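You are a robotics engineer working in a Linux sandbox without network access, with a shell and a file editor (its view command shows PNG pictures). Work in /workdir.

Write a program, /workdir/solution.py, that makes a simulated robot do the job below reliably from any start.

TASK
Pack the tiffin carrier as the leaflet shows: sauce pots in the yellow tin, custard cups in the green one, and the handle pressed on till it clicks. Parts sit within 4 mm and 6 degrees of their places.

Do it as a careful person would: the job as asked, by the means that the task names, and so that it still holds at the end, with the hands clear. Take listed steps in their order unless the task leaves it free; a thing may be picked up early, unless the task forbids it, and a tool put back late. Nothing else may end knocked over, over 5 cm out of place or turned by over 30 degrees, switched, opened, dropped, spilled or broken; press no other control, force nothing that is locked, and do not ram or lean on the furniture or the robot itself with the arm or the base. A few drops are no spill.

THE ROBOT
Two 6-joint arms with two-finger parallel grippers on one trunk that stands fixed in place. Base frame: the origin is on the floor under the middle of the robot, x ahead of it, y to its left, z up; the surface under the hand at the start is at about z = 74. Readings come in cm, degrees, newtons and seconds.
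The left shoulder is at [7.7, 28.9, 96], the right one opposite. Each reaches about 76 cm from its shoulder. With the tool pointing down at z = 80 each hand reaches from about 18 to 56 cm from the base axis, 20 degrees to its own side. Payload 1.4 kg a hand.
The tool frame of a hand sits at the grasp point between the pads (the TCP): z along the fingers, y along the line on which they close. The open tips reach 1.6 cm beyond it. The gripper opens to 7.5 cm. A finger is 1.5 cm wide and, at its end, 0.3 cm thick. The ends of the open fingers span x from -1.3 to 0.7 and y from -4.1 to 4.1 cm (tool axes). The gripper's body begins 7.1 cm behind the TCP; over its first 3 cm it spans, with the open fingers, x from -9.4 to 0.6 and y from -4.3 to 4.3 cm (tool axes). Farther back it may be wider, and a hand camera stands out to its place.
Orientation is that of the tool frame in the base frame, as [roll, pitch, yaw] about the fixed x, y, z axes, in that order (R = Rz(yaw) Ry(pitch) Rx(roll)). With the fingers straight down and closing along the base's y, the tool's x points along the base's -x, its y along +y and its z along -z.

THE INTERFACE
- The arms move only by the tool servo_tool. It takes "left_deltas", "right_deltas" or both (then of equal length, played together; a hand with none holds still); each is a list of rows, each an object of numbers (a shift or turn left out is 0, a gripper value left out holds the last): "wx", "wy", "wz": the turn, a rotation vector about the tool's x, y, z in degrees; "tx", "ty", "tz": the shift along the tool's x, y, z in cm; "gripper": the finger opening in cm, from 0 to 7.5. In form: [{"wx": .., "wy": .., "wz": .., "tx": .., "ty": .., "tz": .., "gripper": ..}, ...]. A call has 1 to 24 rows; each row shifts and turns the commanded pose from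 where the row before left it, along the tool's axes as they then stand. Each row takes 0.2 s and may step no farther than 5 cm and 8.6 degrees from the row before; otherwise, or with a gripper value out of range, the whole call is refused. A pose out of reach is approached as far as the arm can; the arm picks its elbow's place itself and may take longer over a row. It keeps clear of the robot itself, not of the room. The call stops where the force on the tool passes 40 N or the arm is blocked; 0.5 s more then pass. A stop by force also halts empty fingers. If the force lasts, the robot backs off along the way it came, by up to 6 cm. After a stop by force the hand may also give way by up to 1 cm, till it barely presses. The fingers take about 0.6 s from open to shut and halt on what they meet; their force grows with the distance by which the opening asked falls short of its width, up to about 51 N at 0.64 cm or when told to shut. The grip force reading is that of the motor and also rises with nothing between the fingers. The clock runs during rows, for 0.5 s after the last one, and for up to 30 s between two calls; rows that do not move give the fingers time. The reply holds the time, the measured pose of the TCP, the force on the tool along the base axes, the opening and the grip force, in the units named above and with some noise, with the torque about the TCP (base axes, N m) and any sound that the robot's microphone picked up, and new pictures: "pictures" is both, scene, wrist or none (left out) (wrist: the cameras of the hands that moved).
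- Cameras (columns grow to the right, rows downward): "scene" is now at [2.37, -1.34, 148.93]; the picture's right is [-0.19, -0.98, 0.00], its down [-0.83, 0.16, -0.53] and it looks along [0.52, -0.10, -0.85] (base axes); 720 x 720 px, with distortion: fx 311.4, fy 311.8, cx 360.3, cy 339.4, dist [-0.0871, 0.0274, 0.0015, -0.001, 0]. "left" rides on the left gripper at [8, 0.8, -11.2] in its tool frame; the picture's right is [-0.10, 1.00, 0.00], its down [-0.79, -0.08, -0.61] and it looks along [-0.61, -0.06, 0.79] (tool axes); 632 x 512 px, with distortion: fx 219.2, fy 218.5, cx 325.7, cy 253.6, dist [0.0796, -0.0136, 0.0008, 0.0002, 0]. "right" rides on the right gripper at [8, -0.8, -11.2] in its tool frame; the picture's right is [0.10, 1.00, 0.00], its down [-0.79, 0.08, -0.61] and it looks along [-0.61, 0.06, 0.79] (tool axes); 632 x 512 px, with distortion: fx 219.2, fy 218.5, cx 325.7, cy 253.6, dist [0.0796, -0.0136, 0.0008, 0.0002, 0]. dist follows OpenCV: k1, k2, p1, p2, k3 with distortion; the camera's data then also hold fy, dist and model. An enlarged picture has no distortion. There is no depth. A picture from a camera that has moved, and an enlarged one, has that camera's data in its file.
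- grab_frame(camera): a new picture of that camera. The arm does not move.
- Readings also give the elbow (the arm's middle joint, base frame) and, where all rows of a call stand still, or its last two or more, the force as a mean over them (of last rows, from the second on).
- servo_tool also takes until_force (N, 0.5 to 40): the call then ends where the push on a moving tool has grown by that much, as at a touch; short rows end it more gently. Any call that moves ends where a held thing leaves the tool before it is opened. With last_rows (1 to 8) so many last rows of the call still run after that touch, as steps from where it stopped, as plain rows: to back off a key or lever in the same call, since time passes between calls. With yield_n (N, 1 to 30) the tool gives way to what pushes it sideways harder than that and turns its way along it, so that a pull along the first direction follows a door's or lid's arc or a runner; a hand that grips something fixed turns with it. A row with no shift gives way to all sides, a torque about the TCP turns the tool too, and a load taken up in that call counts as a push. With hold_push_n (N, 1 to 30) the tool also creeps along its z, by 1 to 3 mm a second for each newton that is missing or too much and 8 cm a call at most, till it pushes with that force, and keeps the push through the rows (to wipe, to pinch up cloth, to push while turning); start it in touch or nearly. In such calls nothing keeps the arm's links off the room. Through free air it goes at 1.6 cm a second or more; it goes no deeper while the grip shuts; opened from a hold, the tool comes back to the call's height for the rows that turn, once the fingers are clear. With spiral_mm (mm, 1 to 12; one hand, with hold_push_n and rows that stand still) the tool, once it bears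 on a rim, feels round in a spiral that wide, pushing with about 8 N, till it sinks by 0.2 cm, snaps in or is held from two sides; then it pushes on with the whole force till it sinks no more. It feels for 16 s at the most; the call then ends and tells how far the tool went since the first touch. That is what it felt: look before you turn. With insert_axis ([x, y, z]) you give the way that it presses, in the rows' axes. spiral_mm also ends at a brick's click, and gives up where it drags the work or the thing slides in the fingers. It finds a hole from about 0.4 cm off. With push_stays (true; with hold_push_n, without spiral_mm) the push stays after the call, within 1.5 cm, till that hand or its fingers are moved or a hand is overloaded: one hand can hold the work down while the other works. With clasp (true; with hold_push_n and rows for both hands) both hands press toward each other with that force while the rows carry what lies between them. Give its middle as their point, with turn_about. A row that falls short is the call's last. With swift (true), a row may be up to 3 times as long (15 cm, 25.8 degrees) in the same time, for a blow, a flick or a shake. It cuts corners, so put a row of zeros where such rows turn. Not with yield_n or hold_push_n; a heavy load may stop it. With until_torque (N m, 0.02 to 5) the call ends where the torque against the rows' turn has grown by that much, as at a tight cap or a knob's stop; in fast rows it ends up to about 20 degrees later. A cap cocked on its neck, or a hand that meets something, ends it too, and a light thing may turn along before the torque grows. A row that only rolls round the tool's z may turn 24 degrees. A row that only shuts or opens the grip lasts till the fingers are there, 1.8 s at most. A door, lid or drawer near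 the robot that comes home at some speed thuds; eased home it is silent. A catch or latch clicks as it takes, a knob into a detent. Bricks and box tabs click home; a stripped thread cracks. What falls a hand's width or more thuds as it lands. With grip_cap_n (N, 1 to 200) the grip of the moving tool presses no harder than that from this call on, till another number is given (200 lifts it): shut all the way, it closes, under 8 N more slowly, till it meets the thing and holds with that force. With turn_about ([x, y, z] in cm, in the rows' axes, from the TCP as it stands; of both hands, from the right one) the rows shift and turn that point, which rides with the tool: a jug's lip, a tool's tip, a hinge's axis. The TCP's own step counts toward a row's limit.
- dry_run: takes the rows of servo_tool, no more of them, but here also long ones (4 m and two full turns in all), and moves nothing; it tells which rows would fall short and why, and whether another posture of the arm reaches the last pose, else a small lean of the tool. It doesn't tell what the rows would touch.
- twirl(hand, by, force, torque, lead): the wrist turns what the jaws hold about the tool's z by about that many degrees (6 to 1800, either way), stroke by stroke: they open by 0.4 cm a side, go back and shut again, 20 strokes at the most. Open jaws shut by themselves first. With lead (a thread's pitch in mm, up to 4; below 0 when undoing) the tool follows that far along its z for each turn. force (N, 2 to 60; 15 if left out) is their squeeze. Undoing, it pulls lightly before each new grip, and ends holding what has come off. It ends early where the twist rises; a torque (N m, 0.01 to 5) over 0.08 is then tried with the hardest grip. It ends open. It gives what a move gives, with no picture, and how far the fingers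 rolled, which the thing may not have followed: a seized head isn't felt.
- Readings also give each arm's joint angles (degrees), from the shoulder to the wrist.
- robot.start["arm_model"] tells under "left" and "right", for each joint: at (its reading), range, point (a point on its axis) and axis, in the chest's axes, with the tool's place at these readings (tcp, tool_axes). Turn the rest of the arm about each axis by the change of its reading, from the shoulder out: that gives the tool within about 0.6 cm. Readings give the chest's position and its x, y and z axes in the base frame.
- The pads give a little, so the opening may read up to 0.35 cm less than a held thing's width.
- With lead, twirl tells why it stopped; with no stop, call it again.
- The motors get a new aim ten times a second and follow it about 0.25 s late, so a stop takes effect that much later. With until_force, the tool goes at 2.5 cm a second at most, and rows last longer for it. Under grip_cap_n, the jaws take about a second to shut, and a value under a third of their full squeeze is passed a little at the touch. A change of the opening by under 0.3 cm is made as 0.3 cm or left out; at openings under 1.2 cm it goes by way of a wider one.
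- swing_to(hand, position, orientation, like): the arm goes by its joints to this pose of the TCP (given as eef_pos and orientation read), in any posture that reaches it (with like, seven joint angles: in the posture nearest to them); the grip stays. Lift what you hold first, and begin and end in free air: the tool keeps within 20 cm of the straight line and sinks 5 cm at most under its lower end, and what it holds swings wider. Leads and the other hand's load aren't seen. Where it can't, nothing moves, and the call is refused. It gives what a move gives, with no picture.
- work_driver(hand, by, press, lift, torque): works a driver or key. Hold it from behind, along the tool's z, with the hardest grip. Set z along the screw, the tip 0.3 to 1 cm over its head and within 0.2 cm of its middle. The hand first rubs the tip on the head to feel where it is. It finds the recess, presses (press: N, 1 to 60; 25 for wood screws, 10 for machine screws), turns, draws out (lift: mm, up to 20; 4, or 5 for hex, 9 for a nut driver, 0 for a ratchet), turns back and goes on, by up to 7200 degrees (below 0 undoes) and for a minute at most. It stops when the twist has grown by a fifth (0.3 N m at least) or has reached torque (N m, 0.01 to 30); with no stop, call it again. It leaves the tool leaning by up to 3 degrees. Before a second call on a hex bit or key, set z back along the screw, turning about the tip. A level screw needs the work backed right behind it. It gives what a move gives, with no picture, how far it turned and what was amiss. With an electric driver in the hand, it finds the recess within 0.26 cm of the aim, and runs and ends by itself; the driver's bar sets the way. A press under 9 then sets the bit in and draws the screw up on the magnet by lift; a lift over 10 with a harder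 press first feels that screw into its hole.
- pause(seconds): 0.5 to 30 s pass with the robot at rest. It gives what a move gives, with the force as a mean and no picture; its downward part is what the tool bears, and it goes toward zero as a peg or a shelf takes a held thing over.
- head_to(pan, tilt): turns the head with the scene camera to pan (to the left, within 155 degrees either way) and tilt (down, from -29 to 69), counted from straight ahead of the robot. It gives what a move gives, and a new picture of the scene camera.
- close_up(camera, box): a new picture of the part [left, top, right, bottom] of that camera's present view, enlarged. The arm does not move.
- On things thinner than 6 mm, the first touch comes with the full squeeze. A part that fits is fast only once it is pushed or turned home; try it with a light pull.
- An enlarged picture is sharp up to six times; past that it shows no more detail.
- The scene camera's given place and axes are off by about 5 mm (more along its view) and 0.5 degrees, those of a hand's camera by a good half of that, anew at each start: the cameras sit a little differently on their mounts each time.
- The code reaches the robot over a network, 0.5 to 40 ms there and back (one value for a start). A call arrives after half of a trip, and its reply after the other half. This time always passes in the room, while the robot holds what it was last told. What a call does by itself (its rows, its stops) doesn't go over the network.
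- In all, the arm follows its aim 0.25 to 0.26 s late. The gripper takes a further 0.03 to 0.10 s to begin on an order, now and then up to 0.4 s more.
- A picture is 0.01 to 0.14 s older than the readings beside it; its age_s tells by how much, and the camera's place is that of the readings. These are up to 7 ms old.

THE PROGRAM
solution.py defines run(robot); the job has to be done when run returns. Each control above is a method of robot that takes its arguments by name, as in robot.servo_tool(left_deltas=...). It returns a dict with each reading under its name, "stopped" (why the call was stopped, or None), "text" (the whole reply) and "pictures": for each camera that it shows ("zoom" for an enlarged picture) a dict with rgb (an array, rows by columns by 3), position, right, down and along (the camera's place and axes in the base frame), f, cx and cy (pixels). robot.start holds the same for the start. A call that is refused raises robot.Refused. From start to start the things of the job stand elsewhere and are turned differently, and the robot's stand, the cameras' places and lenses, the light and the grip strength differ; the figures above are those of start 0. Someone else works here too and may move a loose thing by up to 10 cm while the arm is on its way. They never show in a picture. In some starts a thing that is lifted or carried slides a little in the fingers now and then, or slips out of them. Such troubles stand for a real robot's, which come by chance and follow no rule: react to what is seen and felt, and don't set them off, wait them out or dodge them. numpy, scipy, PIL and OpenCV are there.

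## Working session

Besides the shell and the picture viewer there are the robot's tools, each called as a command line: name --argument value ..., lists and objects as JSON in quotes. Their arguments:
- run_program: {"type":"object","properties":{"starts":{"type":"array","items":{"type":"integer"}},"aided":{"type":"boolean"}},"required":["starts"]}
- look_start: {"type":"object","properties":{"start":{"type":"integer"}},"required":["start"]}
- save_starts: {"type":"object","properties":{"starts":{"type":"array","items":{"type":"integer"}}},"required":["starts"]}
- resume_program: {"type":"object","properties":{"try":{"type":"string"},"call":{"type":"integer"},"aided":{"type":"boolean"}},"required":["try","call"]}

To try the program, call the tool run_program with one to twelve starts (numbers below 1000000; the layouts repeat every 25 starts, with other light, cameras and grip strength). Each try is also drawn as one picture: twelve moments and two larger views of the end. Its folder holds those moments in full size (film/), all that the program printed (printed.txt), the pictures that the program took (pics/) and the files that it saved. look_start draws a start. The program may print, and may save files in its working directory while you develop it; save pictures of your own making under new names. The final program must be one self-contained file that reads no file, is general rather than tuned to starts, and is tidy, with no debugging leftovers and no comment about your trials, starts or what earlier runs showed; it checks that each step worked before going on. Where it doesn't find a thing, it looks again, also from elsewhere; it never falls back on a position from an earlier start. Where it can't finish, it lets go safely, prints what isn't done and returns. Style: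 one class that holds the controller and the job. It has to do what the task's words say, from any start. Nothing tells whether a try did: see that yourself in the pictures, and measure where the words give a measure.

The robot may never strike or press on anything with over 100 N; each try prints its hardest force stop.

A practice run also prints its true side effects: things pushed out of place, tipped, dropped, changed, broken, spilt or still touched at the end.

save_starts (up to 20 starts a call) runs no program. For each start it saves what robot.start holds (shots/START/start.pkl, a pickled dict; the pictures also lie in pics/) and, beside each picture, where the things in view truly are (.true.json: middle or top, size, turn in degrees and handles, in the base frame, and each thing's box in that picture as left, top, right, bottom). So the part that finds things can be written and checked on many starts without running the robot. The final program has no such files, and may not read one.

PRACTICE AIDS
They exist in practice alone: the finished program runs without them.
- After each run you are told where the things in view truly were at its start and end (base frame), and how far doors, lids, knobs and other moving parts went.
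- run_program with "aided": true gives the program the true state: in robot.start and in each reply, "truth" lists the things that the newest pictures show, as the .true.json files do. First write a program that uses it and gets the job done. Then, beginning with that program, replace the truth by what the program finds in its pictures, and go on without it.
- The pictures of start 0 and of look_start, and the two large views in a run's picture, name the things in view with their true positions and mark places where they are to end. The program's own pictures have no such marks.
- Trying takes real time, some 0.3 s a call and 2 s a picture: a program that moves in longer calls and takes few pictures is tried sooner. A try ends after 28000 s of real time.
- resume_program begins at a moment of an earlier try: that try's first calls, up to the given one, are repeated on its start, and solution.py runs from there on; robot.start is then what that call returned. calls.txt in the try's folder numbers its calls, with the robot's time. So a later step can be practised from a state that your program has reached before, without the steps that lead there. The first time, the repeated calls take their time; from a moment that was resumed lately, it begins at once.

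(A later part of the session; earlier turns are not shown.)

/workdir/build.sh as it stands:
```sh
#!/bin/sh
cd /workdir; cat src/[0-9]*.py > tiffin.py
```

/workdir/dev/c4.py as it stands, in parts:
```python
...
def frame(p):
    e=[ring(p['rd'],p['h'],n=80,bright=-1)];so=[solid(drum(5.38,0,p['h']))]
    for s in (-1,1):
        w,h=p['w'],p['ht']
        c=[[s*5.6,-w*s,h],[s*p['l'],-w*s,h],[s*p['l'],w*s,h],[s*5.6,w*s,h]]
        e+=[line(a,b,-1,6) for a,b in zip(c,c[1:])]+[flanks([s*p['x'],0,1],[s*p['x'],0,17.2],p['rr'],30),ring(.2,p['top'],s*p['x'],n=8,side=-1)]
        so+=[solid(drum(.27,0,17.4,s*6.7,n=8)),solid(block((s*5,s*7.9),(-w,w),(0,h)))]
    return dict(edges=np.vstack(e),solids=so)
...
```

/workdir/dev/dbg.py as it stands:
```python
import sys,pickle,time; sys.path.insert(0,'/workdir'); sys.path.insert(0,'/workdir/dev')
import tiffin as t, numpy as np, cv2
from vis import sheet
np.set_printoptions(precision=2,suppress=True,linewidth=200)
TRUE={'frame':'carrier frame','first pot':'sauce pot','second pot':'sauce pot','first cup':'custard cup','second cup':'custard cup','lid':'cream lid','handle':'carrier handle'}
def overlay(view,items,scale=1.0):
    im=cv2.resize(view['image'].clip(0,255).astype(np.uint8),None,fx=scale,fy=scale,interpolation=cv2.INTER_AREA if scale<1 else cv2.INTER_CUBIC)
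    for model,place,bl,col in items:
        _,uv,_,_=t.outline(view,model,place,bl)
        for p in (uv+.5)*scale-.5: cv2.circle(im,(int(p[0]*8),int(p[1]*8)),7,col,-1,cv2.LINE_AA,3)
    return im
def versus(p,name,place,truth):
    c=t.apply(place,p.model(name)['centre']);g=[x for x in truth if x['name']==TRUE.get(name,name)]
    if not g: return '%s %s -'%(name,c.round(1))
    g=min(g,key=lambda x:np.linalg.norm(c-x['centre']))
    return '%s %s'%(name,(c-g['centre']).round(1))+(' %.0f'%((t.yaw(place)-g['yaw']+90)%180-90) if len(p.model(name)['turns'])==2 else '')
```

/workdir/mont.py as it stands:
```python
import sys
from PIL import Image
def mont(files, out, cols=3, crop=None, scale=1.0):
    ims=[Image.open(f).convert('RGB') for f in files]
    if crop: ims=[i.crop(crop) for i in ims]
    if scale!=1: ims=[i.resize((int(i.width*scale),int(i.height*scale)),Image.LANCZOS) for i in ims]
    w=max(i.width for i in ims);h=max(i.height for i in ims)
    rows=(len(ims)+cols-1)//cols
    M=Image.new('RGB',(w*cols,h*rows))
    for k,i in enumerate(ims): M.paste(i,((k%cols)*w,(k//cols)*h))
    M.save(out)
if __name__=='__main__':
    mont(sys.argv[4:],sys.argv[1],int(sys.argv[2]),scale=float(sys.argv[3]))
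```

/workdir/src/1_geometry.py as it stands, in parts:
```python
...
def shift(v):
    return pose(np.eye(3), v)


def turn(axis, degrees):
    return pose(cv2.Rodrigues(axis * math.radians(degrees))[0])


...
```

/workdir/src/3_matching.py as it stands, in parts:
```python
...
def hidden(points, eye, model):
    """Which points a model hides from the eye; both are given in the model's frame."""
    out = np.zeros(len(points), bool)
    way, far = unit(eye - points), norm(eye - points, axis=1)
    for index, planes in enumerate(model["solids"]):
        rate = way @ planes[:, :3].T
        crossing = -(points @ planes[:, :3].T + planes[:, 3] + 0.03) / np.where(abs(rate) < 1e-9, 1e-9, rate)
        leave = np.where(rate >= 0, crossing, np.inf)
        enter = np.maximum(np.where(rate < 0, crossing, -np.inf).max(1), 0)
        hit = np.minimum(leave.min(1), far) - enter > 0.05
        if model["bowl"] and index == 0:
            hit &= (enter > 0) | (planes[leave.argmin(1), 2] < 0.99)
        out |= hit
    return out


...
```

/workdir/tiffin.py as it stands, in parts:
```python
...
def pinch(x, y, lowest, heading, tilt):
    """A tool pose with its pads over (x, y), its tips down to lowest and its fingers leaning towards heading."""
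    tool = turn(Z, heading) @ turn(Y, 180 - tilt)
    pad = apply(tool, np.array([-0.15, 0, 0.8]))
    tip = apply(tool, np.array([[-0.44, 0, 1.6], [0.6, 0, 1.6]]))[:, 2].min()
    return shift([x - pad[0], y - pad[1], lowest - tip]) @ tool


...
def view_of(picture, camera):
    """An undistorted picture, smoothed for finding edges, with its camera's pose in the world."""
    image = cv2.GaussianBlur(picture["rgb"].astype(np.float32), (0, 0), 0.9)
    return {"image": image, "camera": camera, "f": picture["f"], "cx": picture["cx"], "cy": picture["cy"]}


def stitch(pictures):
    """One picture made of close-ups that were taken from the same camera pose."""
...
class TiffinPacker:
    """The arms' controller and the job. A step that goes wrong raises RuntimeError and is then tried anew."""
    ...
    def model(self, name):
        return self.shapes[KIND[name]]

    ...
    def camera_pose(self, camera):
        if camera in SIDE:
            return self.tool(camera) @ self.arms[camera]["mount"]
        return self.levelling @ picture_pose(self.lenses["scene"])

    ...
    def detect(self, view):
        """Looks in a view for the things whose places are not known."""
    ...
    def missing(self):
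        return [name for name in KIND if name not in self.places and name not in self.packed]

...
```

```bash
cd /workdir && cat src/5_seeing.py
```

```text
    # ------------------------------------------------------------ looking

    def close_up(self, camera, box):
        return self.robot.close_up(camera=camera, box=[int(edge) for edge in box])["pictures"]["zoom"]

    def camera_pose(self, camera):
        if camera in SIDE:
            return self.tool(camera) @ self.arms[camera]["mount"]
        return self.levelling @ picture_pose(self.lenses["scene"])

    def view(self, camera, points, margin):
        """A close-up that shows these world points and a margin around them."""
        lens, place = self.lenses[camera], self.camera_pose(camera)
        seen = apply(inv(place), points)
        size = np.array(lens["rgb"].shape[1::-1])
        uv = np.clip(pixels(lens, np.c_[np.clip(seen[:, :2] / seen[:, 2:], -1.4, 1.4), np.ones(len(seen))]), 0, size)
        span = uv.max(0) - uv.min(0) + 2 * margin * lens["f"] / np.median(seen[:, 2])
        half = size * np.clip((span / size).max(), 1 / 4 if camera in SIDE else 1 / 6, 0.95) / 2
        middle = np.clip((uv.min(0) + uv.max(0)) / 2, half, size - half)
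        return view_of(self.close_up(camera, np.r_[middle - half, middle + half]), place)

    def table_view(self):
        """The whole table as the scene camera sees it."""
        corners = [[x, y, self.table + z] for x, z in ((19, 0), (74, 8), (55, 22)) for y in (-68, -10, 52)]
        uv = pixels(self.lenses["scene"], apply(inv(self.camera_pose("scene")), np.array(corners)))
        size = self.lenses["scene"]["rgb"].shape[1]
        low, high = np.maximum(uv.min(0), 0), np.minimum(uv.max(0), size - 1)
        side = int(high[1] - low[1])
        lefts = np.linspace(low[0], high[0] - side, math.ceil((high[0] - low[0]) / side))
        pictures = [self.close_up("scene", [left, low[1], left + side, low[1] + side]) for left in lefts]
        return view_of(stitch(pictures), self.camera_pose("scene"))

    def blockers(self, name):
        """Whatever may hide the named thing."""
        found = [(self.body(hand, self.reply[hand + "_opening"]), self.tool(hand)) for hand in SIDE]
        found += [(self.model(other), place) for other, place in self.standing(name)]
        if self.held and self.held["name"] != name:
            found.append((self.model(self.held["name"]), self.held_pose()))
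        return found

    def held_pose(self):
        return self.tool(self.held["hand"]) @ self.held["hold"]

    def match(self, view, name, guess, spread, radius):
        """The best fit of a thing within a radius of a guess: pose, quality and information."""
        model, blockers = self.model(name), self.blockers(name)
        middle = apply(guess, model["centre"])
        ray = unit(middle - view["camera"][:3, 3])
        scale = view["f"] / norm(middle - view["camera"][:3, 3])
        wide = int(np.clip(0.5 * radius * scale, 7, 22))
        reaches = [reach for reach in (22, 15, 10, 7) if reach <= wide] + [5, 3, 3]
        best = fit(view, model, guess, spread, blockers, reaches)
        for depth in (0, -0.5 * radius, 0.5 * radius):
            if best[1] > 0.8:
                break
            start = slide(view, model, shift(depth * ray) @ guess, radius, blockers)
            best = max(best, fit(view, model, guess, spread, blockers, reaches, start), key=lambda found: found[1])
        return best

    def calibrate_camera(self, hand):
        """Finds how a hand's camera sits on its mount, from the outline of the fingers."""
        arm = self.arms[hand]
        for opening in (4.0, 6.0, 2.5):
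            self.set_opening(hand, opening)
            fingers = finger_outline(self.reply[hand + "_opening"])
            view = view_of(self.close_up(hand, [205, 175, 445, 369]), arm["mount"])
            start = slide(view, fingers, np.eye(4), 0.8)
            place, quality, _ = fit(view, fingers, np.eye(4), [0.3] * 3 + [0.2] * 3, start=start)
            if quality > 0.5:
                arm["mount"] = inv(place) @ arm["mount"]
                return

    def learn(self, hand, miss, information, point):
        """Updates a hand's joint errors from how far off it was seen to be at a world point (a Kalman step)."""
        arm, q, tool = self.arms[hand], self.read_joints(hand), self.tool(hand)
        if arm["seen at"] is not None:
            moved = norm(q - arm["seen at"])
            drift = min(moved, 0.15) + min(0.012 * moved, 0.8)
            arm["covariance"] = arm["covariance"] + np.diag([drift] * 6 + [drift / 6] * 3) ** 2
        arm["seen at"] = q
        local = apply(inv(tool), point)
        jacobian = np.column_stack([change(tool, self.tool(hand, q + step), local) for step in np.eye(6)]
                                   + list(np.eye(6)[:3]))
        floor = np.diag([0.04] * 3 + [0.3] * 3) ** 2
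        information = np.linalg.solve(np.eye(6) + information / 6 @ floor, information / 6)
        arm["covariance"] = inv(inv(arm["covariance"]) + jacobian.T @ information @ jacobian)
        arm["error"] = arm["error"] + arm["covariance"] @ jacobian.T @ information @ miss

    def sight(self, hand, name, radius, view=None):
        """Finds a standing thing with a hand's camera and learns from it where the hand truly is."""
        model, place = self.model(name), self.where(name)
        view = view or self.view(hand, apply(place, model["cloud"]), radius)
        seen, quality, information = self.match(view, name, place, [radius] * 3 + [2 * radius] * 3, radius)
        miss = change(seen, place, model["centre"])
        if quality < 0.55 or norm(miss[:3]) > 1.5 * radius:
            return False
        self.learn(hand, miss, information, apply(place, model["centre"]))
        return True

    def check_hold(self):
        """Measures how the held part lies in the fingers, and returns the picture."""
        hand, name = self.held["hand"], self.held["name"]
        view = self.view(hand, apply(self.held_pose(), self.model(name)["cloud"]), 1.5)
        seen, quality, _ = self.match(view, name, self.held_pose(), [0.5] * 3 + [5] * 3, 1.2)
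        if quality < 0.45:
            raise RuntimeError(f"the {name} does not lie in the fingers as it should")
        self.held["hold"] = inv(self.tool(hand)) @ seen
        return view

    def sight_held(self, view):
        """Finds the held part in a scene view and learns from it where the hand truly is."""
        name, expected = self.held["name"], self.held_pose()
        centre = self.model(name)["centre"]
        seen, quality, information = self.match(view, name, expected, [0.7] * 3 + [2] * 3, 1.2)
        if quality > 0.55:
            self.learn(self.held["hand"], change(expected, seen, centre), information, apply(expected, centre))
        return quality > 0.55

    # ------------------------------------------------------------ surveying the table

    def on_plane(self, view, point, height):
        """Where the ray from the view's camera through a point meets a height above the table."""
        eye = view["camera"][:3, 3]
        return eye + (point - eye) * (self.table + height - eye[2]) / (point[..., 2:] - eye[2])

    def top_view(self, view):
        """The view laid out on the table's plane, with each pixel's colour against the table's."""
        grid = np.stack(np.meshgrid(np.arange(16, 82, 0.15), np.arange(-80, 62, 0.15), [self.table],
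                                    indexing="ij"), -1)[:, :, 0]
        uv = pixels(view, apply(inv(view["camera"]), grid))
        shown = ((uv > 0) & (uv < view["image"].shape[1::-1])).all(-1)
        image = sample(view["image"], uv)
        middle = shown & (abs(grid[..., 0] - 46) < 16) & (abs(grid[..., 1] + 5) < 50)
        wood = np.median(image[middle if middle.any() else shown], axis=0)
        return {"grid": grid, "image": image, "wood": wood, "tint": self.tint(image, wood), "shown": shown}

    @staticmethod
    def tint(rgb, wood):
        """Red over green, green over blue and brightness, as logarithms and against the table's."""
        ratio = np.log((rgb + 8) / (wood + 8))
        return np.stack([ratio[..., 0] - ratio[..., 1], ratio[..., 1] - ratio[..., 2], ratio.mean(-1)], -1)

    def unexplained(self, view, top):
        """The pixels of a top view that show none of the known things."""
        free = top["shown"].astype(np.uint8)
        for name, place in self.standing("peg board"):
            for piece in self.model(name)["pieces"]:
                cells = (self.on_plane(view, apply(place, piece), 0) - top["grid"][0, 0])[:, 1::-1] / 0.15
                hull = cv2.convexHull(np.round(cells).astype(np.int32))
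                cv2.fillConvexPoly(free, hull, 0)
                cv2.polylines(free, [hull], True, 0, 7)
        return free > 0

    def looks_like(self, view, top, name, place):
        """Whether the colour of a round thing at a pose is that of the named one."""
        if name in TINS:
            swatch = hoops(5.52, (2, 3, 4))
        else:
            swatch = hoops(*{"frame": (4, [0.56]), "lid": (4, [1.0]), "pot": (1.3, [2.9]), "cup": (1.3, [2.7])}[KIND[name]])
        points = apply(place, swatch)
        points = points[in_sight(view, points, [(self.model(name), place)] + self.blockers(name))]
        if len(points) < 5:
            return False
        rgb = sample(view["image"], pixels(view, apply(inv(view["camera"]), points))[None])[0]
        red, yellow, bright = np.median(self.tint(rgb, top["wood"]), axis=0)
        if name in TINS:
            return name == ("yellow tin" if yellow > 0.3 and red > -0.4 else "green tin" if yellow > -0.25 else "blue tin")
        return red > 0.15 if KIND[name] == "pot" else red < -0.1 and bright > 0.2

    def resting_fit(self, view, name, guess, reaches=(10, 7, 5, 3, 3)):
        spread = [1, 1, 0.05, 0.1, 0.1, 10]
        return fit(view, self.model(name), guess, spread, self.blockers(name), reaches)[:2]

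    def find_round(self, view, top, names, radius, count):
        """Looks for round things standing on the table, among the circles of a radius in the top view."""
        tops = {"frame": 0.55, "rice tin": 4.9, "tin": 4.9, "lid": 0.87, "pot": 2.9, "cup": 2.7}
        free = cv2.dilate(self.unexplained(view, top).astype(np.uint8), np.ones((15, 15), np.uint8))
        score = circle_score(top["image"], radius / 0.15) * free
        for cell in peaks(score, radius / 0.15, count):
            found = []
            for name in (name for name in names if name not in self.places):
                model, height = self.model(name), tops[KIND[name]]
                guess = shift(self.on_plane(view, top["grid"][cell], height) - Z * height)
                if len(model["turns"]) == 2:
                    guess = max((guess @ turn(Z, angle) for angle in range(0, 180, 4)),
                                key=lambda place: agreement(view, model, place))
                place, quality = self.resting_fit(view, name, guess)
                if quality > 0.62 and self.looks_like(view, top, name, place):
                    found.append((quality, name, place))
            if found:
                _, name, place = max(found, key=lambda entry: entry[0])
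                self.places[name] = place

    @staticmethod
    def templates(evidence, top, strokes, width, angles):
        """The likeliest poses on the table's plane of a figure, drawn in strokes of a width, in the evidence."""
        evidence, scores = cv2.resize(evidence.astype(np.float32), None, fx=0.5, fy=0.5), []
        for angle in angles:
            figure = np.zeros((81, 81), np.float32)
            for stroke in strokes:
                cells = apply(turn(Z, angle), np.c_[stroke, np.zeros(len(stroke))])[:, 1::-1] / 0.3 + 40
                cv2.polylines(figure, [np.round(cells).astype(np.int32)], False, 1, round(width / 0.3))
            figure = cv2.GaussianBlur(figure, (0, 0), 1) - cv2.GaussianBlur(figure, (0, 0), 3 + width)
            scores.append(cv2.filter2D(evidence, -1, figure, borderType=cv2.BORDER_CONSTANT))
        best = np.argmax(scores, axis=0)
        return [shift(top["grid"][2 * row, 2 * column]) @ turn(Z, angles[best[row, column]])
                for row, column in peaks(np.max(scores, axis=0), 20, 4)]

    def on_table(self, top):
        return (top["grid"][..., :2] > self.table_edge + 0.5).all(-1)

    def find_handle(self, view, top):
        """Looks for the handle by its bright metal, lying on its side or standing."""
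        pale, bright = (cv2.morphologyEx(channel, cv2.MORPH_TOPHAT, np.ones((15, 15), np.uint8))
                        for channel in (-top["tint"][..., 0], top["tint"][..., 2]))
        metal = np.clip(pale - 0.05, 0, 0.2) * np.clip(bright - 0.1, 0, 0.5) * (top["tint"][..., 0] < -0.1)
        metal *= self.unexplained(view, top) & self.on_table(top) & ~self.wide_pale(view, top)
        strokes = [[(-7.7, 0), (7.7, 0)]] + [[(6.8 * s, 0), (6.8 * s, 1.3)] for s in (-1, 1)]
        strokes += [[(5.7 * s, 0), (5.7 * s, -2.8), (4.3 * s, -3.3)] for s in (-1, 1)]
        model, blockers, best = self.model("handle"), self.blockers("handle"), (None, 0.5)
        for spot in self.templates(metal, top, strokes, 0.6, range(0, 360, 5)):
            for flip, roll, height in ((0, 90, 1.0), (0, 90, 1.8), (180, 90, 1.4), (0, 0, 2.0)):
                bar = pose(spot[:3, :3], self.on_plane(view, spot[:3, 3], height + 0.4) - 0.4 * Z)
                guess = bar @ turn(Z, flip) @ turn(X, roll) @ shift(-1.5 * Z)
                found = fit(view, model, guess, [1, 1, 0.5, 5, 5, 8], blockers, start=slide(view, model, guess, 1.2, blockers))
                best = max(best, found[:2], key=lambda entry: entry[1])
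        if best[0] is not None:
            self.places["handle"] = best[0]

    def find_board(self, view, top):
        """Looks for the peg board, which is yellower and lighter than the table."""
        evidence = np.clip(top["tint"][..., 1] + 0.4 * top["tint"][..., 2], -0.1, 0.4) * (top["tint"][..., 0] > -0.15)
        evidence *= self.unexplained(view, top) & self.on_table(top)
        found = [self.resting_fit(view, "peg board", pose(spot[:3, :3], self.on_plane(view, spot[:3, 3], 1) - Z))
                 for spot in self.templates(evidence, top, [[(-6.5, 0), (6.5, 0)]], 4.5, range(0, 180, 5))]
        place, quality = max(found, key=lambda entry: entry[1])
        if quality > 0.62:
            self.places["peg board"] = place

    def wide_pale(self, view, top):
        """The pixels of wide pale surfaces that are none of the parts: the leaflet, the floor and the walls."""
        pale = (top["tint"][..., 0] < -0.15) & (top["tint"][..., 2] > 0.35) & self.unexplained(view, top)
        pale = cv2.morphologyEx(pale.astype(np.uint8), cv2.MORPH_CLOSE, np.ones((5, 5), np.uint8))
        _, labels, stats, _ = cv2.connectedComponentsWithStats(pale)
        return cv2.dilate(((stats[labels, cv2.CC_STAT_AREA] > 2500) & (labels > 0)).astype(np.uint8), np.ones((5, 5))) > 0

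    def find_room(self, view, top):
        """Finds the table's near and right edges, and the foot of the leaflet that stands behind the parts."""
        wood = (abs(top["tint"][..., 0]) < 0.2) & top["shown"]
        wood = cv2.morphologyEx(wood.astype(np.uint8), cv2.MORPH_OPEN, np.ones((25, 25), np.uint8))
        self.table_edge = np.array([top["grid"][np.argmax(wood.mean(1) > 0.3), 0, 0],
                                    top["grid"][0, np.argmax(wood.mean(0) > 0.3), 1]])
        pale = self.wide_pale(view, top) & (top["grid"][..., 0] > 55) & self.on_table(top)
        feet = np.array([top["grid"][pale[:, column].argmax(), column] for column in range(0, pale.shape[1], 7)
                         if pale[:, column].any()]).reshape(-1, 3)
        self.backdrop = np.vstack([feet + [0.3 * z, 0, z] for z in np.arange(0, 26, 1.5)])

    def level(self):
        """Takes the tilt out of the scene camera's pose and finds the table's height, from the standing parts."""
        found = []
        for name in ("frame", *TINS):
            if name in self.places:
                view = self.view("scene", apply(self.places[name], self.model(name)["cloud"]), 1.0)
                place, quality, _ = self.match(view, name, self.places[name], [1.5] * 3 + [1] * 3, 1.0)
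                if quality > 0.7:
                    found.append(place)
        if len(found) > 1:
            up = unit(np.median([place[:3, 2] for place in found], axis=0))
            eye = self.camera_pose("scene")[:3, 3]
            self.levelling = shift(eye) @ turn(np.cross(up, Z), math.degrees(1)) @ shift(-eye)
            self.table = np.median([(self.levelling @ place)[2, 3] for place in found])

    def detect(self, view):
        """Looks in a view for the things whose places are not known."""
        top = self.top_view(view)
        for kinds, radius, count in ((("frame", "rice tin", "tin", "lid"), 5.53, 7), (("pot", "cup"), 2.16, 12)):
            names = [name for name in self.missing() if KIND[name] in kinds]
            if names:
                self.find_round(view, top, names, radius, count)
        if not len(self.backdrop):
            self.find_room(view, top)
        if "handle" in self.missing():
            self.find_handle(view, top)
        if "peg board" in self.missing():
            self.find_board(view, top)

    def missing(self):
        return [name for name in KIND if name not in self.places and name not in self.packed]
```

```bash
cd /workdir && cat src/6_planning.py src/7_job.py; cat dev/spy.py; cat solution.py; cat runs/012_start4/log.txt; cat runs/012_start4/printed.txt | tail -20
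```

```text
    # ------------------------------------------------------------ choosing grasps and places

    def slots(self, name):
        """The poses, against the frame, where a part belongs."""
        if name == "handle":
            return [shift(Z * HANDLE_RESTS)]
        if KIND[name] in HOLDER:
            slots = [self.packed[HOLDER[KIND[name]]] @ shift([s * SLOT_X, 0, TIN_FLOOR]) for s in (-1, 1)]
            return [slot for slot in slots if all(norm((slot - other)[:3, 3]) > 1.5 for other in self.packed.values())]
        return [shift(Z * (FRAME_FLOOR + TIN_PITCH * (*TINS, "lid").index(name)))]

    def rise(self, name, place):
        """How far a part has to go straight up from a place before it is free."""
        frame = self.places["frame"]
        if name == "frame" or norm((place - frame)[:2, 3]) > 5:
            return 1.5 if name == "frame" else 3.0
        top = self.where(HOLDER[KIND[name]])[2, 3] + TIN_RIM if KIND[name] in HOLDER else frame[2, 3] + ROD_TOP
        return max(1.5, top + 1.2 - place[2, 3])

    def depth(self, name, place, tool, back):
        """How far a tool has to draw back along a direction before its fingertips are clear of a part."""
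        return (apply(place, self.model(name)["cloud"]) @ back).max() - apply(tool, 1.6 * Z) @ back

    def strain(self, hand, tool):
        """A cost that grows as a pose takes the arm near its limits."""
        q = self.joints(hand, tool)
        if q is None:
            return math.inf
        slack = np.minimum(q - JOINT_MIN, JOINT_MAX - q)
        if slack.min() < 2.5:
            return math.inf
        return 2 * (np.maximum(1 - slack / [10, 10, 35, 12, 25, 16], 0) ** 2).sum()

    def access(self, hand, name, place, grasp, cloud):
        """The cost of taking or leaving a part at a place with a grasp, and the direction in which to draw back."""
        tool, body, rise = place @ grasp["tool"], self.body(hand, grasp["opening"]), self.rise(name, place)
        strain = max(self.strain(hand, shift(Z * z) @ tool) for z in (-0.5, rise))
        if strain == math.inf:
            return math.inf, Z
        floor, wall = self.room_gaps(body, tool)
        if floor < 0.15 or wall < 1:
            return math.inf, Z
        own = apply(place, self.model(name)["cloud"])
        lifted = min(gap(body, shift(Z * z) @ tool, cloud) for z in np.linspace(0, rise, 2 + int(rise / 2.5)))
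        best = math.inf, Z
        for back in (Z, -tool[:3, 2]):
            way = [shift(back * d) @ tool for d in np.linspace(0, max(self.depth(name, place, tool, back), 0) + 2.5, 4)]
            tight = min(lifted, *(gap(body, step, cloud) for step in way[1:]))
            if tight > 0.3 and min(gap(body, step, own) for step in way[:-1]) > 0.12:
                cost = max(strain, self.strain(hand, way[-1])) + 2 * max(1.8 - tight, 0) ** 2 + 4 * max(0.5 - floor, 0)
                best = min(best, (cost, back), key=lambda entry: entry[0])
        return best

    def options(self, hand, name, places, grasp_list):
        """For each grasp that works at one of the places, by its index: cost, the part's pose and the way back."""
        found, cloud = {}, self.cloud(name)
        for index, grasp in grasp_list.items():
            for place, angle in itertools.product(places, self.model(name)["turns"]):
                turned = place @ turn(Z, angle)
                cost, back = self.access(hand, name, turned, grasp, cloud)
                if cost + grasp["cost"] / 2 < found.get(index, (math.inf,))[0]:
                    found[index] = cost + grasp["cost"] / 2, turned, back
        return found

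    def free_spots(self, name, preference):
        """Points of the table where a part has room, with their costs, the cheapest first."""
        others = self.cloud(name)
        others = others[others[:, 2] < self.table + 8, :2]
        radius = norm(self.model(name)["cloud"][:, :2], axis=1).max()
        spots = []
        for x, y in itertools.product(np.arange(self.table_edge[0] + radius + 1, 56, 2), np.arange(-46, 30, 2.0)):
            room = norm(others - [x, y], axis=1).min() - radius
            if room > 0.5:
                spots.append((preference(np.array([x, y, self.table])) + max(5 - room, 0) ** 2 / 6, x, y))
        return [(cost, np.array([x, y, self.table])) for cost, x, y in sorted(spots)]

    def plan(self, name, goals):
        """The cheapest way to bring a part to one of the goals: hand, grasp, how it is taken, and where it is left.

        Where no one grasp serves both ends well, the part is first left on a free spot of the table.
        """
        grasp_list = dict(enumerate(grasps(KIND[name])))
        taking = {hand: self.options(hand, name, [self.where(name)], grasp_list) for hand in SIDE}
        leaving = {hand: self.options(hand, name, goals, grasp_list) for hand in SIDE}

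        def cheapest(first, second):
            return min(((first[hand][index][0] + second[hand][index][0], hand, index) for hand in SIDE
                        for index in first[hand] if index in second[hand]), default=(math.inf, None, None))

        least, hand, index = cheapest(taking, leaving)
        best = hand, index, goals
        if least > REGRASP_COST + 2 and all(any(found.values()) for found in (taking, leaving)):
            spots = self.free_spots(name, lambda spot: sum(max(norm((spot - shoulder(hand))[:2]) - 42, 0) ** 2 / 80
                                                           for hand in SIDE if taking[hand] or hand == "right"))
            angles = range(0, 180, 30) if len(self.model(name)["turns"]) == 2 else [0]
            for (spot_cost, spot), angle in itertools.product(spots[:40:4], angles):
                place = shift(spot) @ turn(Z, angle)
                if spot_cost + REGRASP_COST + 1.5 > least:
                    break
                there = {hand: self.options(hand, name, [place], {index: grasp_list[index] for index in grasp_list
                                                                  if index in taking[hand] or index in leaving[hand]})
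                         for hand in SIDE}
                cost, hand, index = cheapest(taking, there)
                cost += cheapest(there, leaving)[0] + spot_cost + REGRASP_COST
                if cost < least:
                    least, best = cost, (hand, index, [place])
        if least == math.inf:
            raise RuntimeError(f"no grasp brings the {name} to its place")
        hand, index, goals = best
        return hand, grasp_list[index], taking[hand][index][1:], goals

    def awkwardness(self, frame):
        """How badly a pose of the frame suits the right arm, which wants it at mid reach with the rods abreast."""
        x, y = (frame[:3, 3] - shoulder("right"))[:2]
        azimuth = math.degrees(math.atan2(y, x))
        askew = (yaw(frame) - azimuth) % 180 - 90
        return ((math.hypot(x, y) - 43) / 3.5) ** 2 + (askew / 16) ** 2 + ((azimuth - 28) / 30) ** 2

    def frame_goals(self):
        """Better poses for the frame, the best first; none if it stands well enough."""
        here, others = self.places["frame"], self.cloud("frame")
        body = body_of([drum(5.5, 0, 6)] + [drum(1.1, 0, 6, s * ROD_X) for s in (-1, 1)])
        found = []
        for azimuth, reach, askew in itertools.product(range(-10, 60, 2), np.arange(39, 48, 1.0), (-12, -6, 0, 6, 12)):
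            spot = shoulder("right") + apply(turn(Z, azimuth), reach * X)
            place = shift([*spot[:2], self.table]) @ turn(Z, azimuth + 90 + askew)
            room = gap(body, place, others)
            if room > 1.2 and spot[0] > self.table_edge[0] + 8:
                found.append((self.awkwardness(place) + (3 - room) ** 2 + norm((place - here)[:2, 3]) / 12, place))
        found.sort(key=lambda entry: entry[0])
        return [place for cost, place in found[:60:6] if cost + 1.0 < self.awkwardness(here)]

    # ------------------------------------------------------------ handling the parts

    def meet(self, hand):
        """Before a hand's first grasp, learns its errors from a look at a large part, from a safe height."""
        self.calibrate_camera(hand)
        large = [entry for entry in self.standing() if entry[0] in (*TINS, "frame", "lid")]
        for name, place in sorted(large, key=lambda entry: norm(entry[1][:3, 3] - shoulder(hand)) + 15 * (entry[0] not in TINS)):
            way = (place[:3, 3] - shoulder(hand))[:2]
            heading = math.degrees(math.atan2(way[1], way[0]))
            for tilt, height in itertools.product((5, 20, 35), (13, 18, 24)):
                tool = shift(place[:3, 3]) @ turn(Z, heading) @ pinch(-0.45 * height, 0, height, 0, tilt)
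                if self.strain(hand, tool) < 1 and gap(self.body(hand, 4), tool, self.cloud()) >= 3:
                    self.travel(hand, tool, 3.0)
                    if self.sight(hand, name, 4.0):
                        return
                    break
        raise RuntimeError(f"the {hand} hand's camera finds none of the parts")

    def take(self, hand, name, grasp, place, back):
        """Grips a part, lifts it free and measures how it lies in the fingers."""
        tool = place @ grasp["tool"]
        clear = max(self.depth(name, place, tool, back), 0)
        self.set_opening(hand, grasp["opening"])
        self.travel(hand, shift(back * (clear + 2.5)) @ tool)
        if not self.sight(hand, name, 1.5):
            del self.places[name]
            raise RuntimeError(f"the {name} is not where it was")
        self.settle(hand, shift(back * (clear + 0.5)) @ tool, 0.25)
        self.go_straight(hand, shift(back * 0.4) @ tool, 0.6)
        self.sight(hand, name, 0.8)
        self.settle(hand, tool, 0.15)
        self.held = {"hand": hand, "name": name, "grasp": grasp, "hold": inv(self.tool(hand)) @ place}
        self.packed.pop(name, None)
        self.servo(hand, [{"gripper": 0}, {}, {}], grip_cap_n=grasp["force"])
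        self.arms[hand]["opening"] = self.reply[hand + "_opening"]
        self.go_straight(hand, shift(Z * self.rise(name, place)) @ self.tool(hand), 0.5)
        self.check_hold()

    def align(self, slot, tolerance):
        """Brings the held part to a pose against the frame, watched by the scene camera and the hand's."""
        hand, name = self.held["hand"], self.held["name"]
        below = [other for other in ("frame", *TINS, "lid") if other == "frame" or other in self.packed][-1]
        ends = np.array([[s * self.model(name)["size"], 0, 0] for s in (-0.8, 0.8)])
        for _ in range(6):
            scene = self.view("scene", np.vstack([apply(self.places["frame"], self.model("frame")["cloud"]),
                                                  apply(self.held_pose(), self.model(name)["cloud"])]), 1.0)
            self.refit_carrier(scene)
            self.check_hold()
            self.sight(hand, below, 0.8)
            self.sight_held(scene)
            goal = self.places["frame"] @ slot
            miss = apply(goal, ends) - apply(self.held_pose(), ends)
            if norm(miss * [1, 1, 0.4], axis=1).max() < tolerance:
                return
            self.settle(hand, goal @ inv(self.held["hold"]), 0.6 * tolerance)

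    def refit_carrier(self, view):
        place, quality = self.resting_fit(view, "frame", self.places["frame"], (7, 5, 3, 3))
        if quality > 0.5:
            self.places["frame"] = place

    def leave(self, goals):
        """Sets the held part down at one of the goals, lets go and draws back."""
        hand, name = self.held["hand"], self.held["name"]
        grasp = dict(self.held["grasp"], tool=inv(self.held["hold"]))
        found = self.options(hand, name, goals, {0: grasp})
        if not found:
            raise RuntimeError(f"the {name} lies too askew in the fingers to be put in its place")
        _, goal, back = found[0]
        rise = self.rise(name, goal)
        self.travel(hand, shift(Z * rise) @ goal @ grasp["tool"], 1.2 if name == "frame" else 2.5)
        if name != "frame" and norm((goal - self.places["frame"])[:2, 3]) < 5:
            slot = inv(self.places["frame"]) @ goal
            self.align(shift(Z * rise) @ slot, 0.4)
            entry = {"rice tin": ROD_TOP - LUG_BOTTOM + 0.5, "tin": ROD_TOP - LUG_BOTTOM + 0.5,
                     "handle": ROD_TOP + 0.5}.get(KIND[name], slot[2, 3] + 1.0)
            self.align(shift(Z * (entry - slot[2, 3])) @ slot, 0.12)
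            goal = self.places["frame"] @ slot
        else:
            self.check_hold()
            self.settle(hand, shift(Z * 1.0) @ goal @ inv(self.held["hold"]), 0.2)
        self.go_straight(hand, shift(-0.3 * Z) @ goal @ inv(self.held["hold"]), 0.4)
        self.places[name] = self.held_pose()
        self.held = None
        self.set_opening(hand, grasp["opening"])
        tool = self.tool(hand)
        self.go_straight(hand, shift(back * (max(self.depth(name, goal, tool, back), 0) + 2)) @ tool, 0.6)
        return goal

    def carry(self, name, goals):
        """Moves a part to one of the goals or, on its way there, to a free spot."""
        hand, grasp, (place, back), goals = self.plan(name, goals)
        if self.arms[hand]["seen at"] is None:
            self.meet(hand)
        self.take(hand, name, grasp, place, back)
        self.places[name] = self.leave(goals)
        self.park(hand)

    # ------------------------------------------------------------ the job

    def survey(self):
        view = self.table_view()
        for name, place in self.standing(*self.packed):
            if name == "frame" and self.packed:
                self.refit_carrier(view)
                continue
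            spread = [1, 1, 0.5, 5, 5, 8] if name == "handle" else [1, 1, 0.05, 0.1, 0.1, 10]
            self.places[name], quality, _ = fit(view, self.model(name), place, spread, self.blockers(name))
            if quality < 0.55:
                del self.places[name]
        self.detect(view)

    def verify(self, name):
        """Books a part as packed if the scene camera sees it in its place."""
        view = self.view("scene", apply(self.places["frame"], self.model("frame")["cloud"]), 2.0)
        self.refit_carrier(view)
        place, quality, _ = self.match(view, name, self.places[name], [0.5, 0.5, 0.3, 3, 3, 5], 1.0)
        self.places[name] = place
        self.packed[name] = inv(self.places["frame"]) @ place

    def prepare(self):
        self.reply = self.robot.head_to(pan=-12, tilt=58)
        self.lenses["scene"] = self.reply["pictures"]["scene"]
        for hand in SIDE:
            top = self.raised(hand, self.tool(hand), max(0.0, self.table + 27 - self.tool(hand)[2, 3]))
            up = self.line(hand, self.tool(hand), top, 2.0)
            self.follow(hand, up + self.sweep(hand, top, self.tool(hand, PARKED)))
        self.survey()
        self.level()
        self.places = {}
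        self.survey()

    def run(self):
        self.prepare()
        goals = self.frame_goals()
        if goals:
            self.carry("frame", goals[:1])
        for name in STEPS:
            while name not in self.packed:
                self.survey()
                self.carry(name, [self.places["frame"] @ slot for slot in self.slots(name)])
                if norm((self.places[name] - self.places["frame"])[:2, 3]) < 5:
                    self.verify(name)


def run(robot):
    TiffinPacker(robot).run()
"""Debug wrapper: logs what the packer does, compares with the truth, keeps overlays."""
from dbg import *
import traceback, os
class Rob:
    def __init__(s,robot): s.robot=robot;s.start=robot.start;s.Refused=robot.Refused;s.truth=robot.start.get('truth',[]);s.n=0
    def __getattr__(s,k):
        f=getattr(s.robot,k)
        def g(**kw):
            r=f(**kw);s.n+=1
            if r.get('truth'): s.truth=r['truth']
            for l in r['text'].split('\n'):
                if any(w in l.lower() for w in('sound','click','thud','hear')): LOG('   TEXT',l[:200])
            return r
        return g
F=[None]
def LOG(*a):
    if F[0] is None: F[0]=open('log.txt','w')
    print(*a,file=F[0],flush=True)
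class Spy(t.TiffinPacker):
    def __init__(s,robot):
        super().__init__(Rob(robot));s.k=0;s.keep=[]
    def L(s,*a): LOG('%3d %5.0fs'%(s.robot.n,s.reply['clock']),*a)
    def match(s,view,name,guess,spread,radius):
        o=super().match(view,name,guess,spread,radius);s.note(view,name,guess,o);return o
    def note(s,view,name,guess,o):
        s.k+=1;cam='scene' if view['camera'][2,3]>140 else 'hand'
        s.L('  fit#%d %s %s q%.2f d'%(s.k,cam,name,o[1]),t.change(guess,o[0],s.model(name)['centre']).round(2),versus(s,name,o[0],s.robot.truth)[len(name):] if cam=='scene' else '')
        bl=s.blockers(name)
        cv2.imwrite('f%03d.jpg'%s.k,overlay(view,[(s.model(name),o[0],bl,(255,0,255))])[...,::-1])
        if os.environ.get('KEEP') or getattr(s,'KEEP',0): pickle.dump((dict(image=view['image'].astype(np.float16),**{k:view[k] for k in('camera','f','cx','cy')}),name,guess,o,[(None,p) for m,p in bl],s.robot.truth),open('f%03d.pkl'%s.k,'wb'))
    def refit_carrier(s,view):
        g=s.places['frame'];o=s.resting_fit(view,'frame',g,(7,5,3,3));s.note(view,'frame',g,o);return super().refit_carrier(view)
    def learn(s,hand,*a):
        super().learn(hand,*a);s.L('     err',hand[0],s.arms[hand]['error'].round(1))
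    def settle(s,hand,end,tol,*a):
        n=s.robot.n;b=t.change(s.tool(hand),end);super().settle(hand,end,tol,*a);s.L('  settle',s.robot.n-n,'from',b.round(2),'to',t.change(s.tool(hand),end).round(2))
    def go_straight(s,hand,end,step=1.0):
        super().go_straight(hand,end,step)
        if step!=1.5: s.L('  straight rest',t.change(s.tool(hand),end).round(2),'open',s.reply[hand+'_opening'])
    def travel(s,hand,end,*a):
        t0=time.time();super().travel(hand,end,*a);s.L('  travel',hand,end[:3,3].round(1),'rest',t.change(s.tool(hand),end).round(1),'q',s.read_joints(hand).round(0))
    def plan(s,name,goals):
        t0=time.time();o=super().plan(name,goals);tool=o[2][0]@o[1]['tool']
        s.L('PLAN',name,o[0],'grasp',o[1]['tool'][:3,3].round(1),'lean %.0f'%(180-t.lean(tool)),'direct' if o[3] is goals else 'relay',o[3][0][:3,3].round(1),'yaw %.0f'%t.yaw(o[3][0]),'%.1fs'%(time.time()-t0));return o
    def survey(s):
        super().survey();s.L('SURVEY missing',s.missing(),'table %.2f'%s.table,'; '.join(versus(s,n,w,s.robot.truth) for n,w in s.standing() if n in('frame','handle')))
    def verify(s,name):
        o=super().verify(name)
        if name in s.packed: s.L('PACKED',name,t.change(np.eye(4),s.packed[name]).round(2),[(x['centre'],x['yaw'],x.get('tilt')) for x in s.robot.truth if x['name'] in(TRUE.get(name,name),'carrier frame')])
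        return o
def run(robot,cls=Spy):
    p=cls(robot)
    try: p.run()
    except Exception: LOG(traceback.format_exc());print(traceback.format_exc()[-300:])
import sys
sys.path.insert(0,'/workdir/dev')
from spy import run
  5     8s SURVEY missing [] table 74.00 frame [-0.1 -0.2  0.1] -1; handle [ 0.1 -0.5 -0.6] -0
  6     8s   fit#1 scene frame q0.86 d [-0.04 -0.06  0.02  0.31 -0.12  0.18]  [-0.1 -0.2  0.1] -1
  7     8s   fit#2 scene blue tin q0.95 d [ 0.02  0.   -0.05  0.23 -0.06 -0.04]  [-0.1 -0.1  0.2] -1
  8     8s   fit#3 scene yellow tin q0.87 d [ 0.01 -0.04 -0.09  0.17 -0.02  0.06]  [-0.2 -0.2  0.2] -0
  9     8s   fit#4 scene green tin q0.95 d [ 0.03 -0.07 -0.16  0.22 -0.03  0.12]  [-0.3 -0.2  0.1] -0
 11     8s SURVEY missing ['blue tin'] table 73.92 frame [-0.1 -0.5 -0. ] -1; handle [ 0.1 -0.8 -0.5] -0
 11     8s PLAN frame right grasp [ 6.8 -0.4 14.2] lean 16 direct [ 45.5 -10.7  73.9] yaw 116 0.0s
 14    18s   travel right [ 26.2 -14.3  88.6] rest [-0.1  0.  -0.1 -0.6 -0.5  0.1] q [ 37.   5. 120.  50.  89.  -0.]
 15    18s   fit#5 hand yellow tin q0.00 d [0. 0. 0. 0. 0. 0.] 
 16    21s   travel right [ 32.6 -29.5  88.6] rest [-0.3 -0.1 -0.2  0.4  0.6 -0.4] q [  1.   7. 117.  50.  90.  -0.]
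 17    21s   fit#6 hand green tin q0.00 d [0. 0. 0. 0. 0. 0.] 
 18    24s   travel right [ 39.3 -14.3  93.6] rest [ 0.4  0.3 -0.3 -0.1 -0.6  0.4] q [25. 26. 81. 68. 90.  0.]
 19    24s   fit#7 hand frame q0.00 d [0. 0. 0. 0. 0. 0.] 
 20    29s   travel right [ 56.6 -13.1  88.6] rest [-0.4 -0.2 -0.3 -0.1  0.8 -0.1] q [19. 58. 39. 62. 90. -0.]
 21    29s   fit#8 hand lid q0.00 d [0. 0. 0. 0. 0. 0.] 
Traceback (most recent call last):
  File "/workdir/dev/spy.py", line 53, in run
    try: p.run()
         ~~~~~^^
  File "/workdir/tiffin.py", line 1273, in run
    self.carry("frame", goals[:1])
    ~~~~~~~~~~^^^^^^^^^^^^^^^^^^^^
  File "/workdir/tiffin.py", line 1230, in carry
    self.meet(hand)
    ~~~~~~~~~^^^^^^
  File "/workdir/tiffin.py", line 1153, in meet
    raise RuntimeError(f"the {hand} hand's camera finds none of the parts")
RuntimeError: the right hand's camera finds none of the parts

~~~~^^^^^^^^^^^^^^^^^^^^
  File "/workdir/tiffin.py", line 1230, in carry
    self.meet(hand)
    ~~~~~~~~~^^^^^^
  File "/workdir/tiffin.py", line 1153, in meet
    raise RuntimeError(f"the {hand} hand's camera finds none of the parts")
RuntimeError: the right hand's camera finds none of the parts
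```

```bash
cd /workdir && cat dev/dbg.py; ls runs/012_start4 runs/012_start4/pics; python3 mont.py /tmp/m.png 2 0.7 runs/012_start4/f005.jpg runs/012_start4/f006.jpg runs/012_start4/f007.jpg runs/012_start4/f008.jpg
```

```text
import sys,pickle,time; sys.path.insert(0,'/workdir'); sys.path.insert(0,'/workdir/dev')
import tiffin as t, numpy as np, cv2
from vis import sheet
np.set_printoptions(precision=2,suppress=True,linewidth=200)
TRUE={'frame':'carrier frame','first pot':'sauce pot','second pot':'sauce pot','first cup':'custard cup','second cup':'custard cup','lid':'cream lid','handle':'carrier handle'}
def overlay(view,items,scale=1.0):
    im=cv2.resize(view['image'].clip(0,255).astype(np.uint8),None,fx=scale,fy=scale,interpolation=cv2.INTER_AREA if scale<1 else cv2.INTER_CUBIC)
    for model,place,bl,col in items:
        _,uv,_,_=t.outline(view,model,place,bl)
        for p in (uv+.5)*scale-.5: cv2.circle(im,(int(p[0]*8),int(p[1]*8)),7,col,-1,cv2.LINE_AA,3)
    return im
def versus(p,name,place,truth):
    c=t.apply(place,p.model(name)['centre']);g=[x for x in truth if x['name']==TRUE.get(name,name)]
    if not g: return '%s %s -'%(name,c.round(1))
    g=min(g,key=lambda x:np.linalg.norm(c-x['centre']))
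    return '%s %s'%(name,(c-g['centre']).round(1))+(' %.0f'%((t.yaw(place)-g['yaw']+90)%180-90) if len(p.model(name)['turns'])==2 else '')
runs/012_start4:
calls.txt
f001.jpg
f002.jpg
f003.jpg
f004.jpg
f005.jpg
f006.jpg
f007.jpg
f008.jpg
film
film.png
log.txt
pics
printed.txt
solution.py

runs/012_start4/pics:
000_left.json
000_left.png
000_right.json
000_right.png
000_scene.json
000_scene.png
001_scene.json
001_scene.png
005_zoom.json
005_zoom.png
006_zoom.json
006_zoom.png
007_zoom.json
007_zoom.png
008_zoom.json
008_zoom.png
009_zoom.json
009_zoom.png
010_zoom.json
010_zoom.png
011_zoom.json
011_zoom.png
012_zoom.json
012_zoom.png
015_zoom.json
015_zoom.png
017_zoom.json
017_zoom.png
020_zoom.json
020_zoom.png
022_zoom.json
022_zoom.png
025_zoom.json
025_zoom.png
```

View /tmp/m.png

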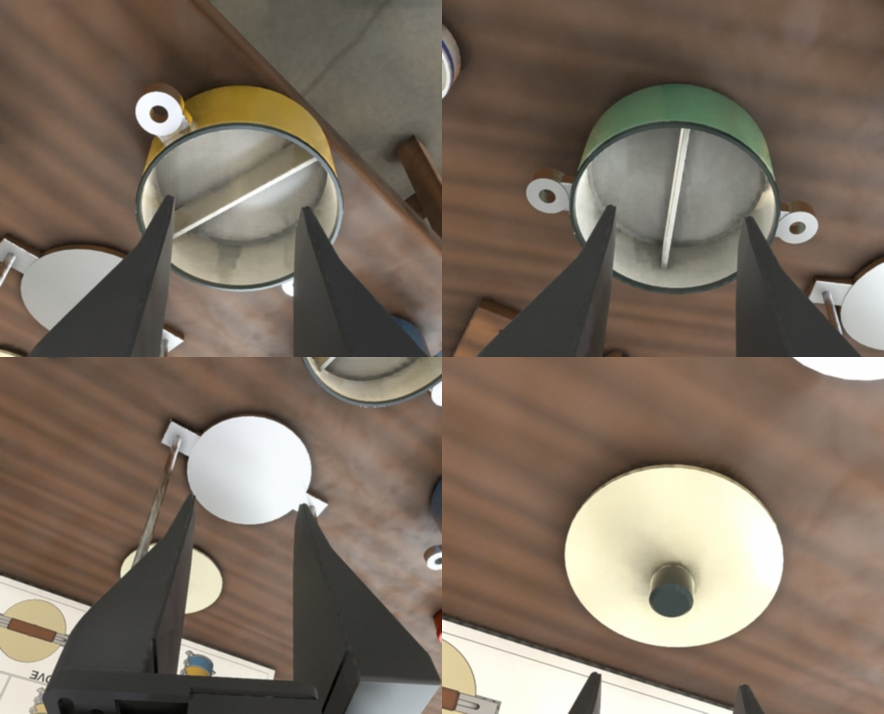

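```bash
cd /workdir && python3 - <<'E'
import re
p='src/3_matching.py';s=open(p).read()
s=s.replace('''    for index, planes in enumerate(model["solids"]):
        rate =''','''    for index, planes in enumerate(model["solids"]):
        if (planes[:, :3] @ eye + planes[:, 3]).max() < 1.5:
            continue
        rate =''')
s=s.replace('"""Which points a model hides from the eye; both are given in the model\'s frame."""','"""Which points a model hides from the eye, both given in the model\'s frame; a camera\'s own housing hides none."""')
open(p,'w').write(s)
p='src/7_job.py';s=open(p).read()
s=s.replace("tool = shift(place[:3, 3]) @ turn(Z, heading) @ pinch(-0.45 * height, 0, height, 0, tilt)","tool = shift(place[:3, 3]) @ pinch(0, 0, 0, heading, tilt) @ shift(-height * Z)")
open(p,'w').write(s)
E
./build.sh; cat dev/t1.py; cat runs/012_start4/calls.txt | head -14
```

```text
from dbg import *
import glob
class R: pass
ims=[]
for f in sorted(glob.glob('runs/011_start*/log.pkl')):
    r,zs=pickle.load(open(f,'rb'));i=int(f.split('start')[1].split('/')[0])
    R.start=pickle.load(open(f'shots/{i}/start.pkl','rb'));p=t.TiffinPacker(R);p.reply=r;p.lenses['scene']=r['pictures']['scene']
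    v=t.view_of(t.stitch(zs),p.camera_pose('scene'));t0=time.time();p.detect(v)
    print(i,'%.1fs'%(time.time()-t0),p.table_edge,p.missing(),'; '.join(versus(p,n,w,r['truth']) for n,w in p.standing()))
    im=overlay(v,[(p.model(n),w,p.blockers(n),(255,0,255)) for n,w in p.standing()])
    for q in t.pixels(v,t.apply(np.linalg.inv(v['camera']),p.backdrop[p.backdrop[:,2]<78])): cv2.circle(im,tuple(q.astype(int).tolist()),2,(255,0,0),-1)
    ims.append(im[60:560,500:])
sheet(ims,width=1900)
1 1.1 s head_to
2 4.5 s servo_tool
3 8.0 s servo_tool
4 8.0 s close_up
5 8.0 s close_up
6 9.7 s close_up
7 9.8 s close_up
8 9.8 s close_up
9 9.8 s close_up
10 9.9 s close_up
11 9.9 s close_up
12 13.0 s servo_tool
13 13.0 s close_up
14 18.0 s servo_tool
```

```bash
cd /workdir && cat runs/012_start4/pics/011_zoom.json; cat >> dev/dbg.py <<'E'
import json
def loadpic(f):
    d=json.load(open(f[:-4]+'.json'));d['rgb']=cv2.imread(f)[...,::-1].copy();return d
E
cat > dev/t3.py <<'E'
from dbg import *
class R: pass
d='runs/012_start4/pics/'
R.start=pickle.load(open('shots/4/start.pkl','rb'));p=t.TiffinPacker(R)
r,zs=pickle.load(open('runs/011_start4/log.pkl','rb'));p.reply=r
p.lenses['scene']=loadpic(d+'001_scene.png')
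v=t.view_of(t.stitch([loadpic(d+'011_zoom.png'),loadpic(d+'012_zoom.png')]),p.camera_pose('scene'))
rf=p.resting_fit;ll=p.looks_like
def rf2(view,name,g,*a):
    o=rf(view,name,g,*a);print(name,g[:3,3],o[0][:3,3],'%.2f'%o[1]);return o
p.resting_fit=rf2
for tb in (74,73.92):
    p.places={};p.table=tb;p.detect(v);print(p.missing())
E
python3 dev/t3.py | grep -v "pot\|cup" | head -60
```

```text
{"position": [2.32, -1.46, 148.88], "right": [-0.207, -0.9783, 0.0], "down": [-0.8305, 0.1757, -0.5286], "along": [0.5171, -0.1094, -0.8489], "f": 806.3, "cx": 722.2, "cy": 294.5, "age_s": 0.084}frame [ 62.8  -10.78  74.  ] [ 62.56 -10.74  74.  ] 0.31
blue tin [ 59.26 -10.24  74.  ] [ 59.53 -10.28  74.  ] 0.41
yellow tin [ 59.26 -10.24  74.  ] [ 59.52 -10.28  74.  ] 0.38
green tin [ 59.26 -10.24  74.  ] [ 59.52 -10.28  74.  ] 0.38
lid [ 62.54 -10.74  74.  ] [ 62.57 -10.78  74.01] 0.99
frame [ 40.91 -30.73  74.  ] [ 40.94 -30.68  74.01] 0.34
blue tin [ 38.66 -29.02  74.  ] [ 38.67 -29.09  73.99] 0.91
yellow tin [ 38.66 -29.02  74.  ] [ 38.67 -29.09  73.99] 0.92
green tin [ 38.66 -29.02  74.  ] [ 38.67 -29.09  73.99] 0.92
frame [ 32.73 -10.78  74.  ] [ 32.85 -10.83  74.  ] 0.31
blue tin [ 30.95 -10.24  74.  ] [ 31.   -10.24  74.01] 0.89
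yellow tin [ 30.95 -10.24  74.  ] [ 31.   -10.24  74.01] 0.91
frame [ 46.72 -10.48  74.  ] [ 46.8  -10.46  74.01] 0.87
blue tin [44.12 -9.96 74.  ] [ 44.34 -10.02  74.  ] 0.46
blue tin [36.83  9.53 74.  ] [36.92  9.49 74.01] 0.86
blue tin [72.58  4.06 74.  ] [72.74  3.66 74.  ] 0.32
blue tin [ 37.39 -17.38  74.  ] [ 37.57 -17.28  74.  ] 0.24
peg board [ 60.22 -43.43  74.  ] [ 60.48 -43.46  74.  ] 0.93
peg board [ 80.64 -24.19  74.  ] [ 80.22 -23.89  74.  ] 0.23
peg board [ 73.24 -21.53  74.  ] [ 73.25 -21.58  74.  ] 0.17
peg board [ 74.13 -15.61  74.  ] [ 73.99 -15.79  74.  ] 0.34
['blue tin']
frame [ 62.95 -10.78  73.92] [ 62.62 -10.74  73.92] 0.31
blue tin [ 59.41 -10.24  73.92] [ 59.6  -10.3   73.92] 0.42
yellow tin [ 59.41 -10.24  73.92] [ 59.59 -10.29  73.92] 0.38
green tin [ 59.41 -10.24  73.92] [ 59.59 -10.29  73.92] 0.38
lid [ 62.69 -10.74  73.92] [ 62.66 -10.8   73.93] 0.93
frame [ 40.91 -30.88  73.92] [ 40.98 -30.78  73.93] 0.34
blue tin [ 38.66 -29.16  73.92] [ 38.71 -29.12  73.92] 0.90
yellow tin [ 38.66 -29.16  73.92] [ 38.71 -29.12  73.92] 0.92
green tin [ 38.66 -29.16  73.92] [ 38.71 -29.12  73.92] 0.92
frame [ 46.87 -10.48  73.92] [ 46.85 -10.47  73.93] 0.86
blue tin [44.27 -9.96 73.92] [44.41 -9.99 73.92] 0.47
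yellow tin [44.27 -9.96 73.92] [44.41 -9.99 73.92] 0.41
blue tin [ 30.95 -10.24  73.92] [ 31.02 -10.25  73.93] 0.89
yellow tin [ 30.95 -10.24  73.92] [ 31.03 -10.25  73.93] 0.90
blue tin [36.98  9.53 73.92] [36.96  9.5  73.93] 0.85
blue tin [72.73  4.06 73.92] [72.84  3.66 73.92] 0.32
blue tin [ 37.4  -17.39  73.92] [ 37.33 -17.39  73.92] 0.21
peg board [ 60.22 -43.43  73.92] [ 60.54 -43.5   73.92] 0.93
peg board [ 80.64 -24.19  73.92] [ 80.29 -23.91  73.92] 0.23
peg board [ 73.24 -21.53  73.92] [ 73.38 -21.49  73.92] 0.21
peg board [ 74.13 -28.04  73.92] [ 74.15 -28.03  73.92] 0.32
['blue tin']
```

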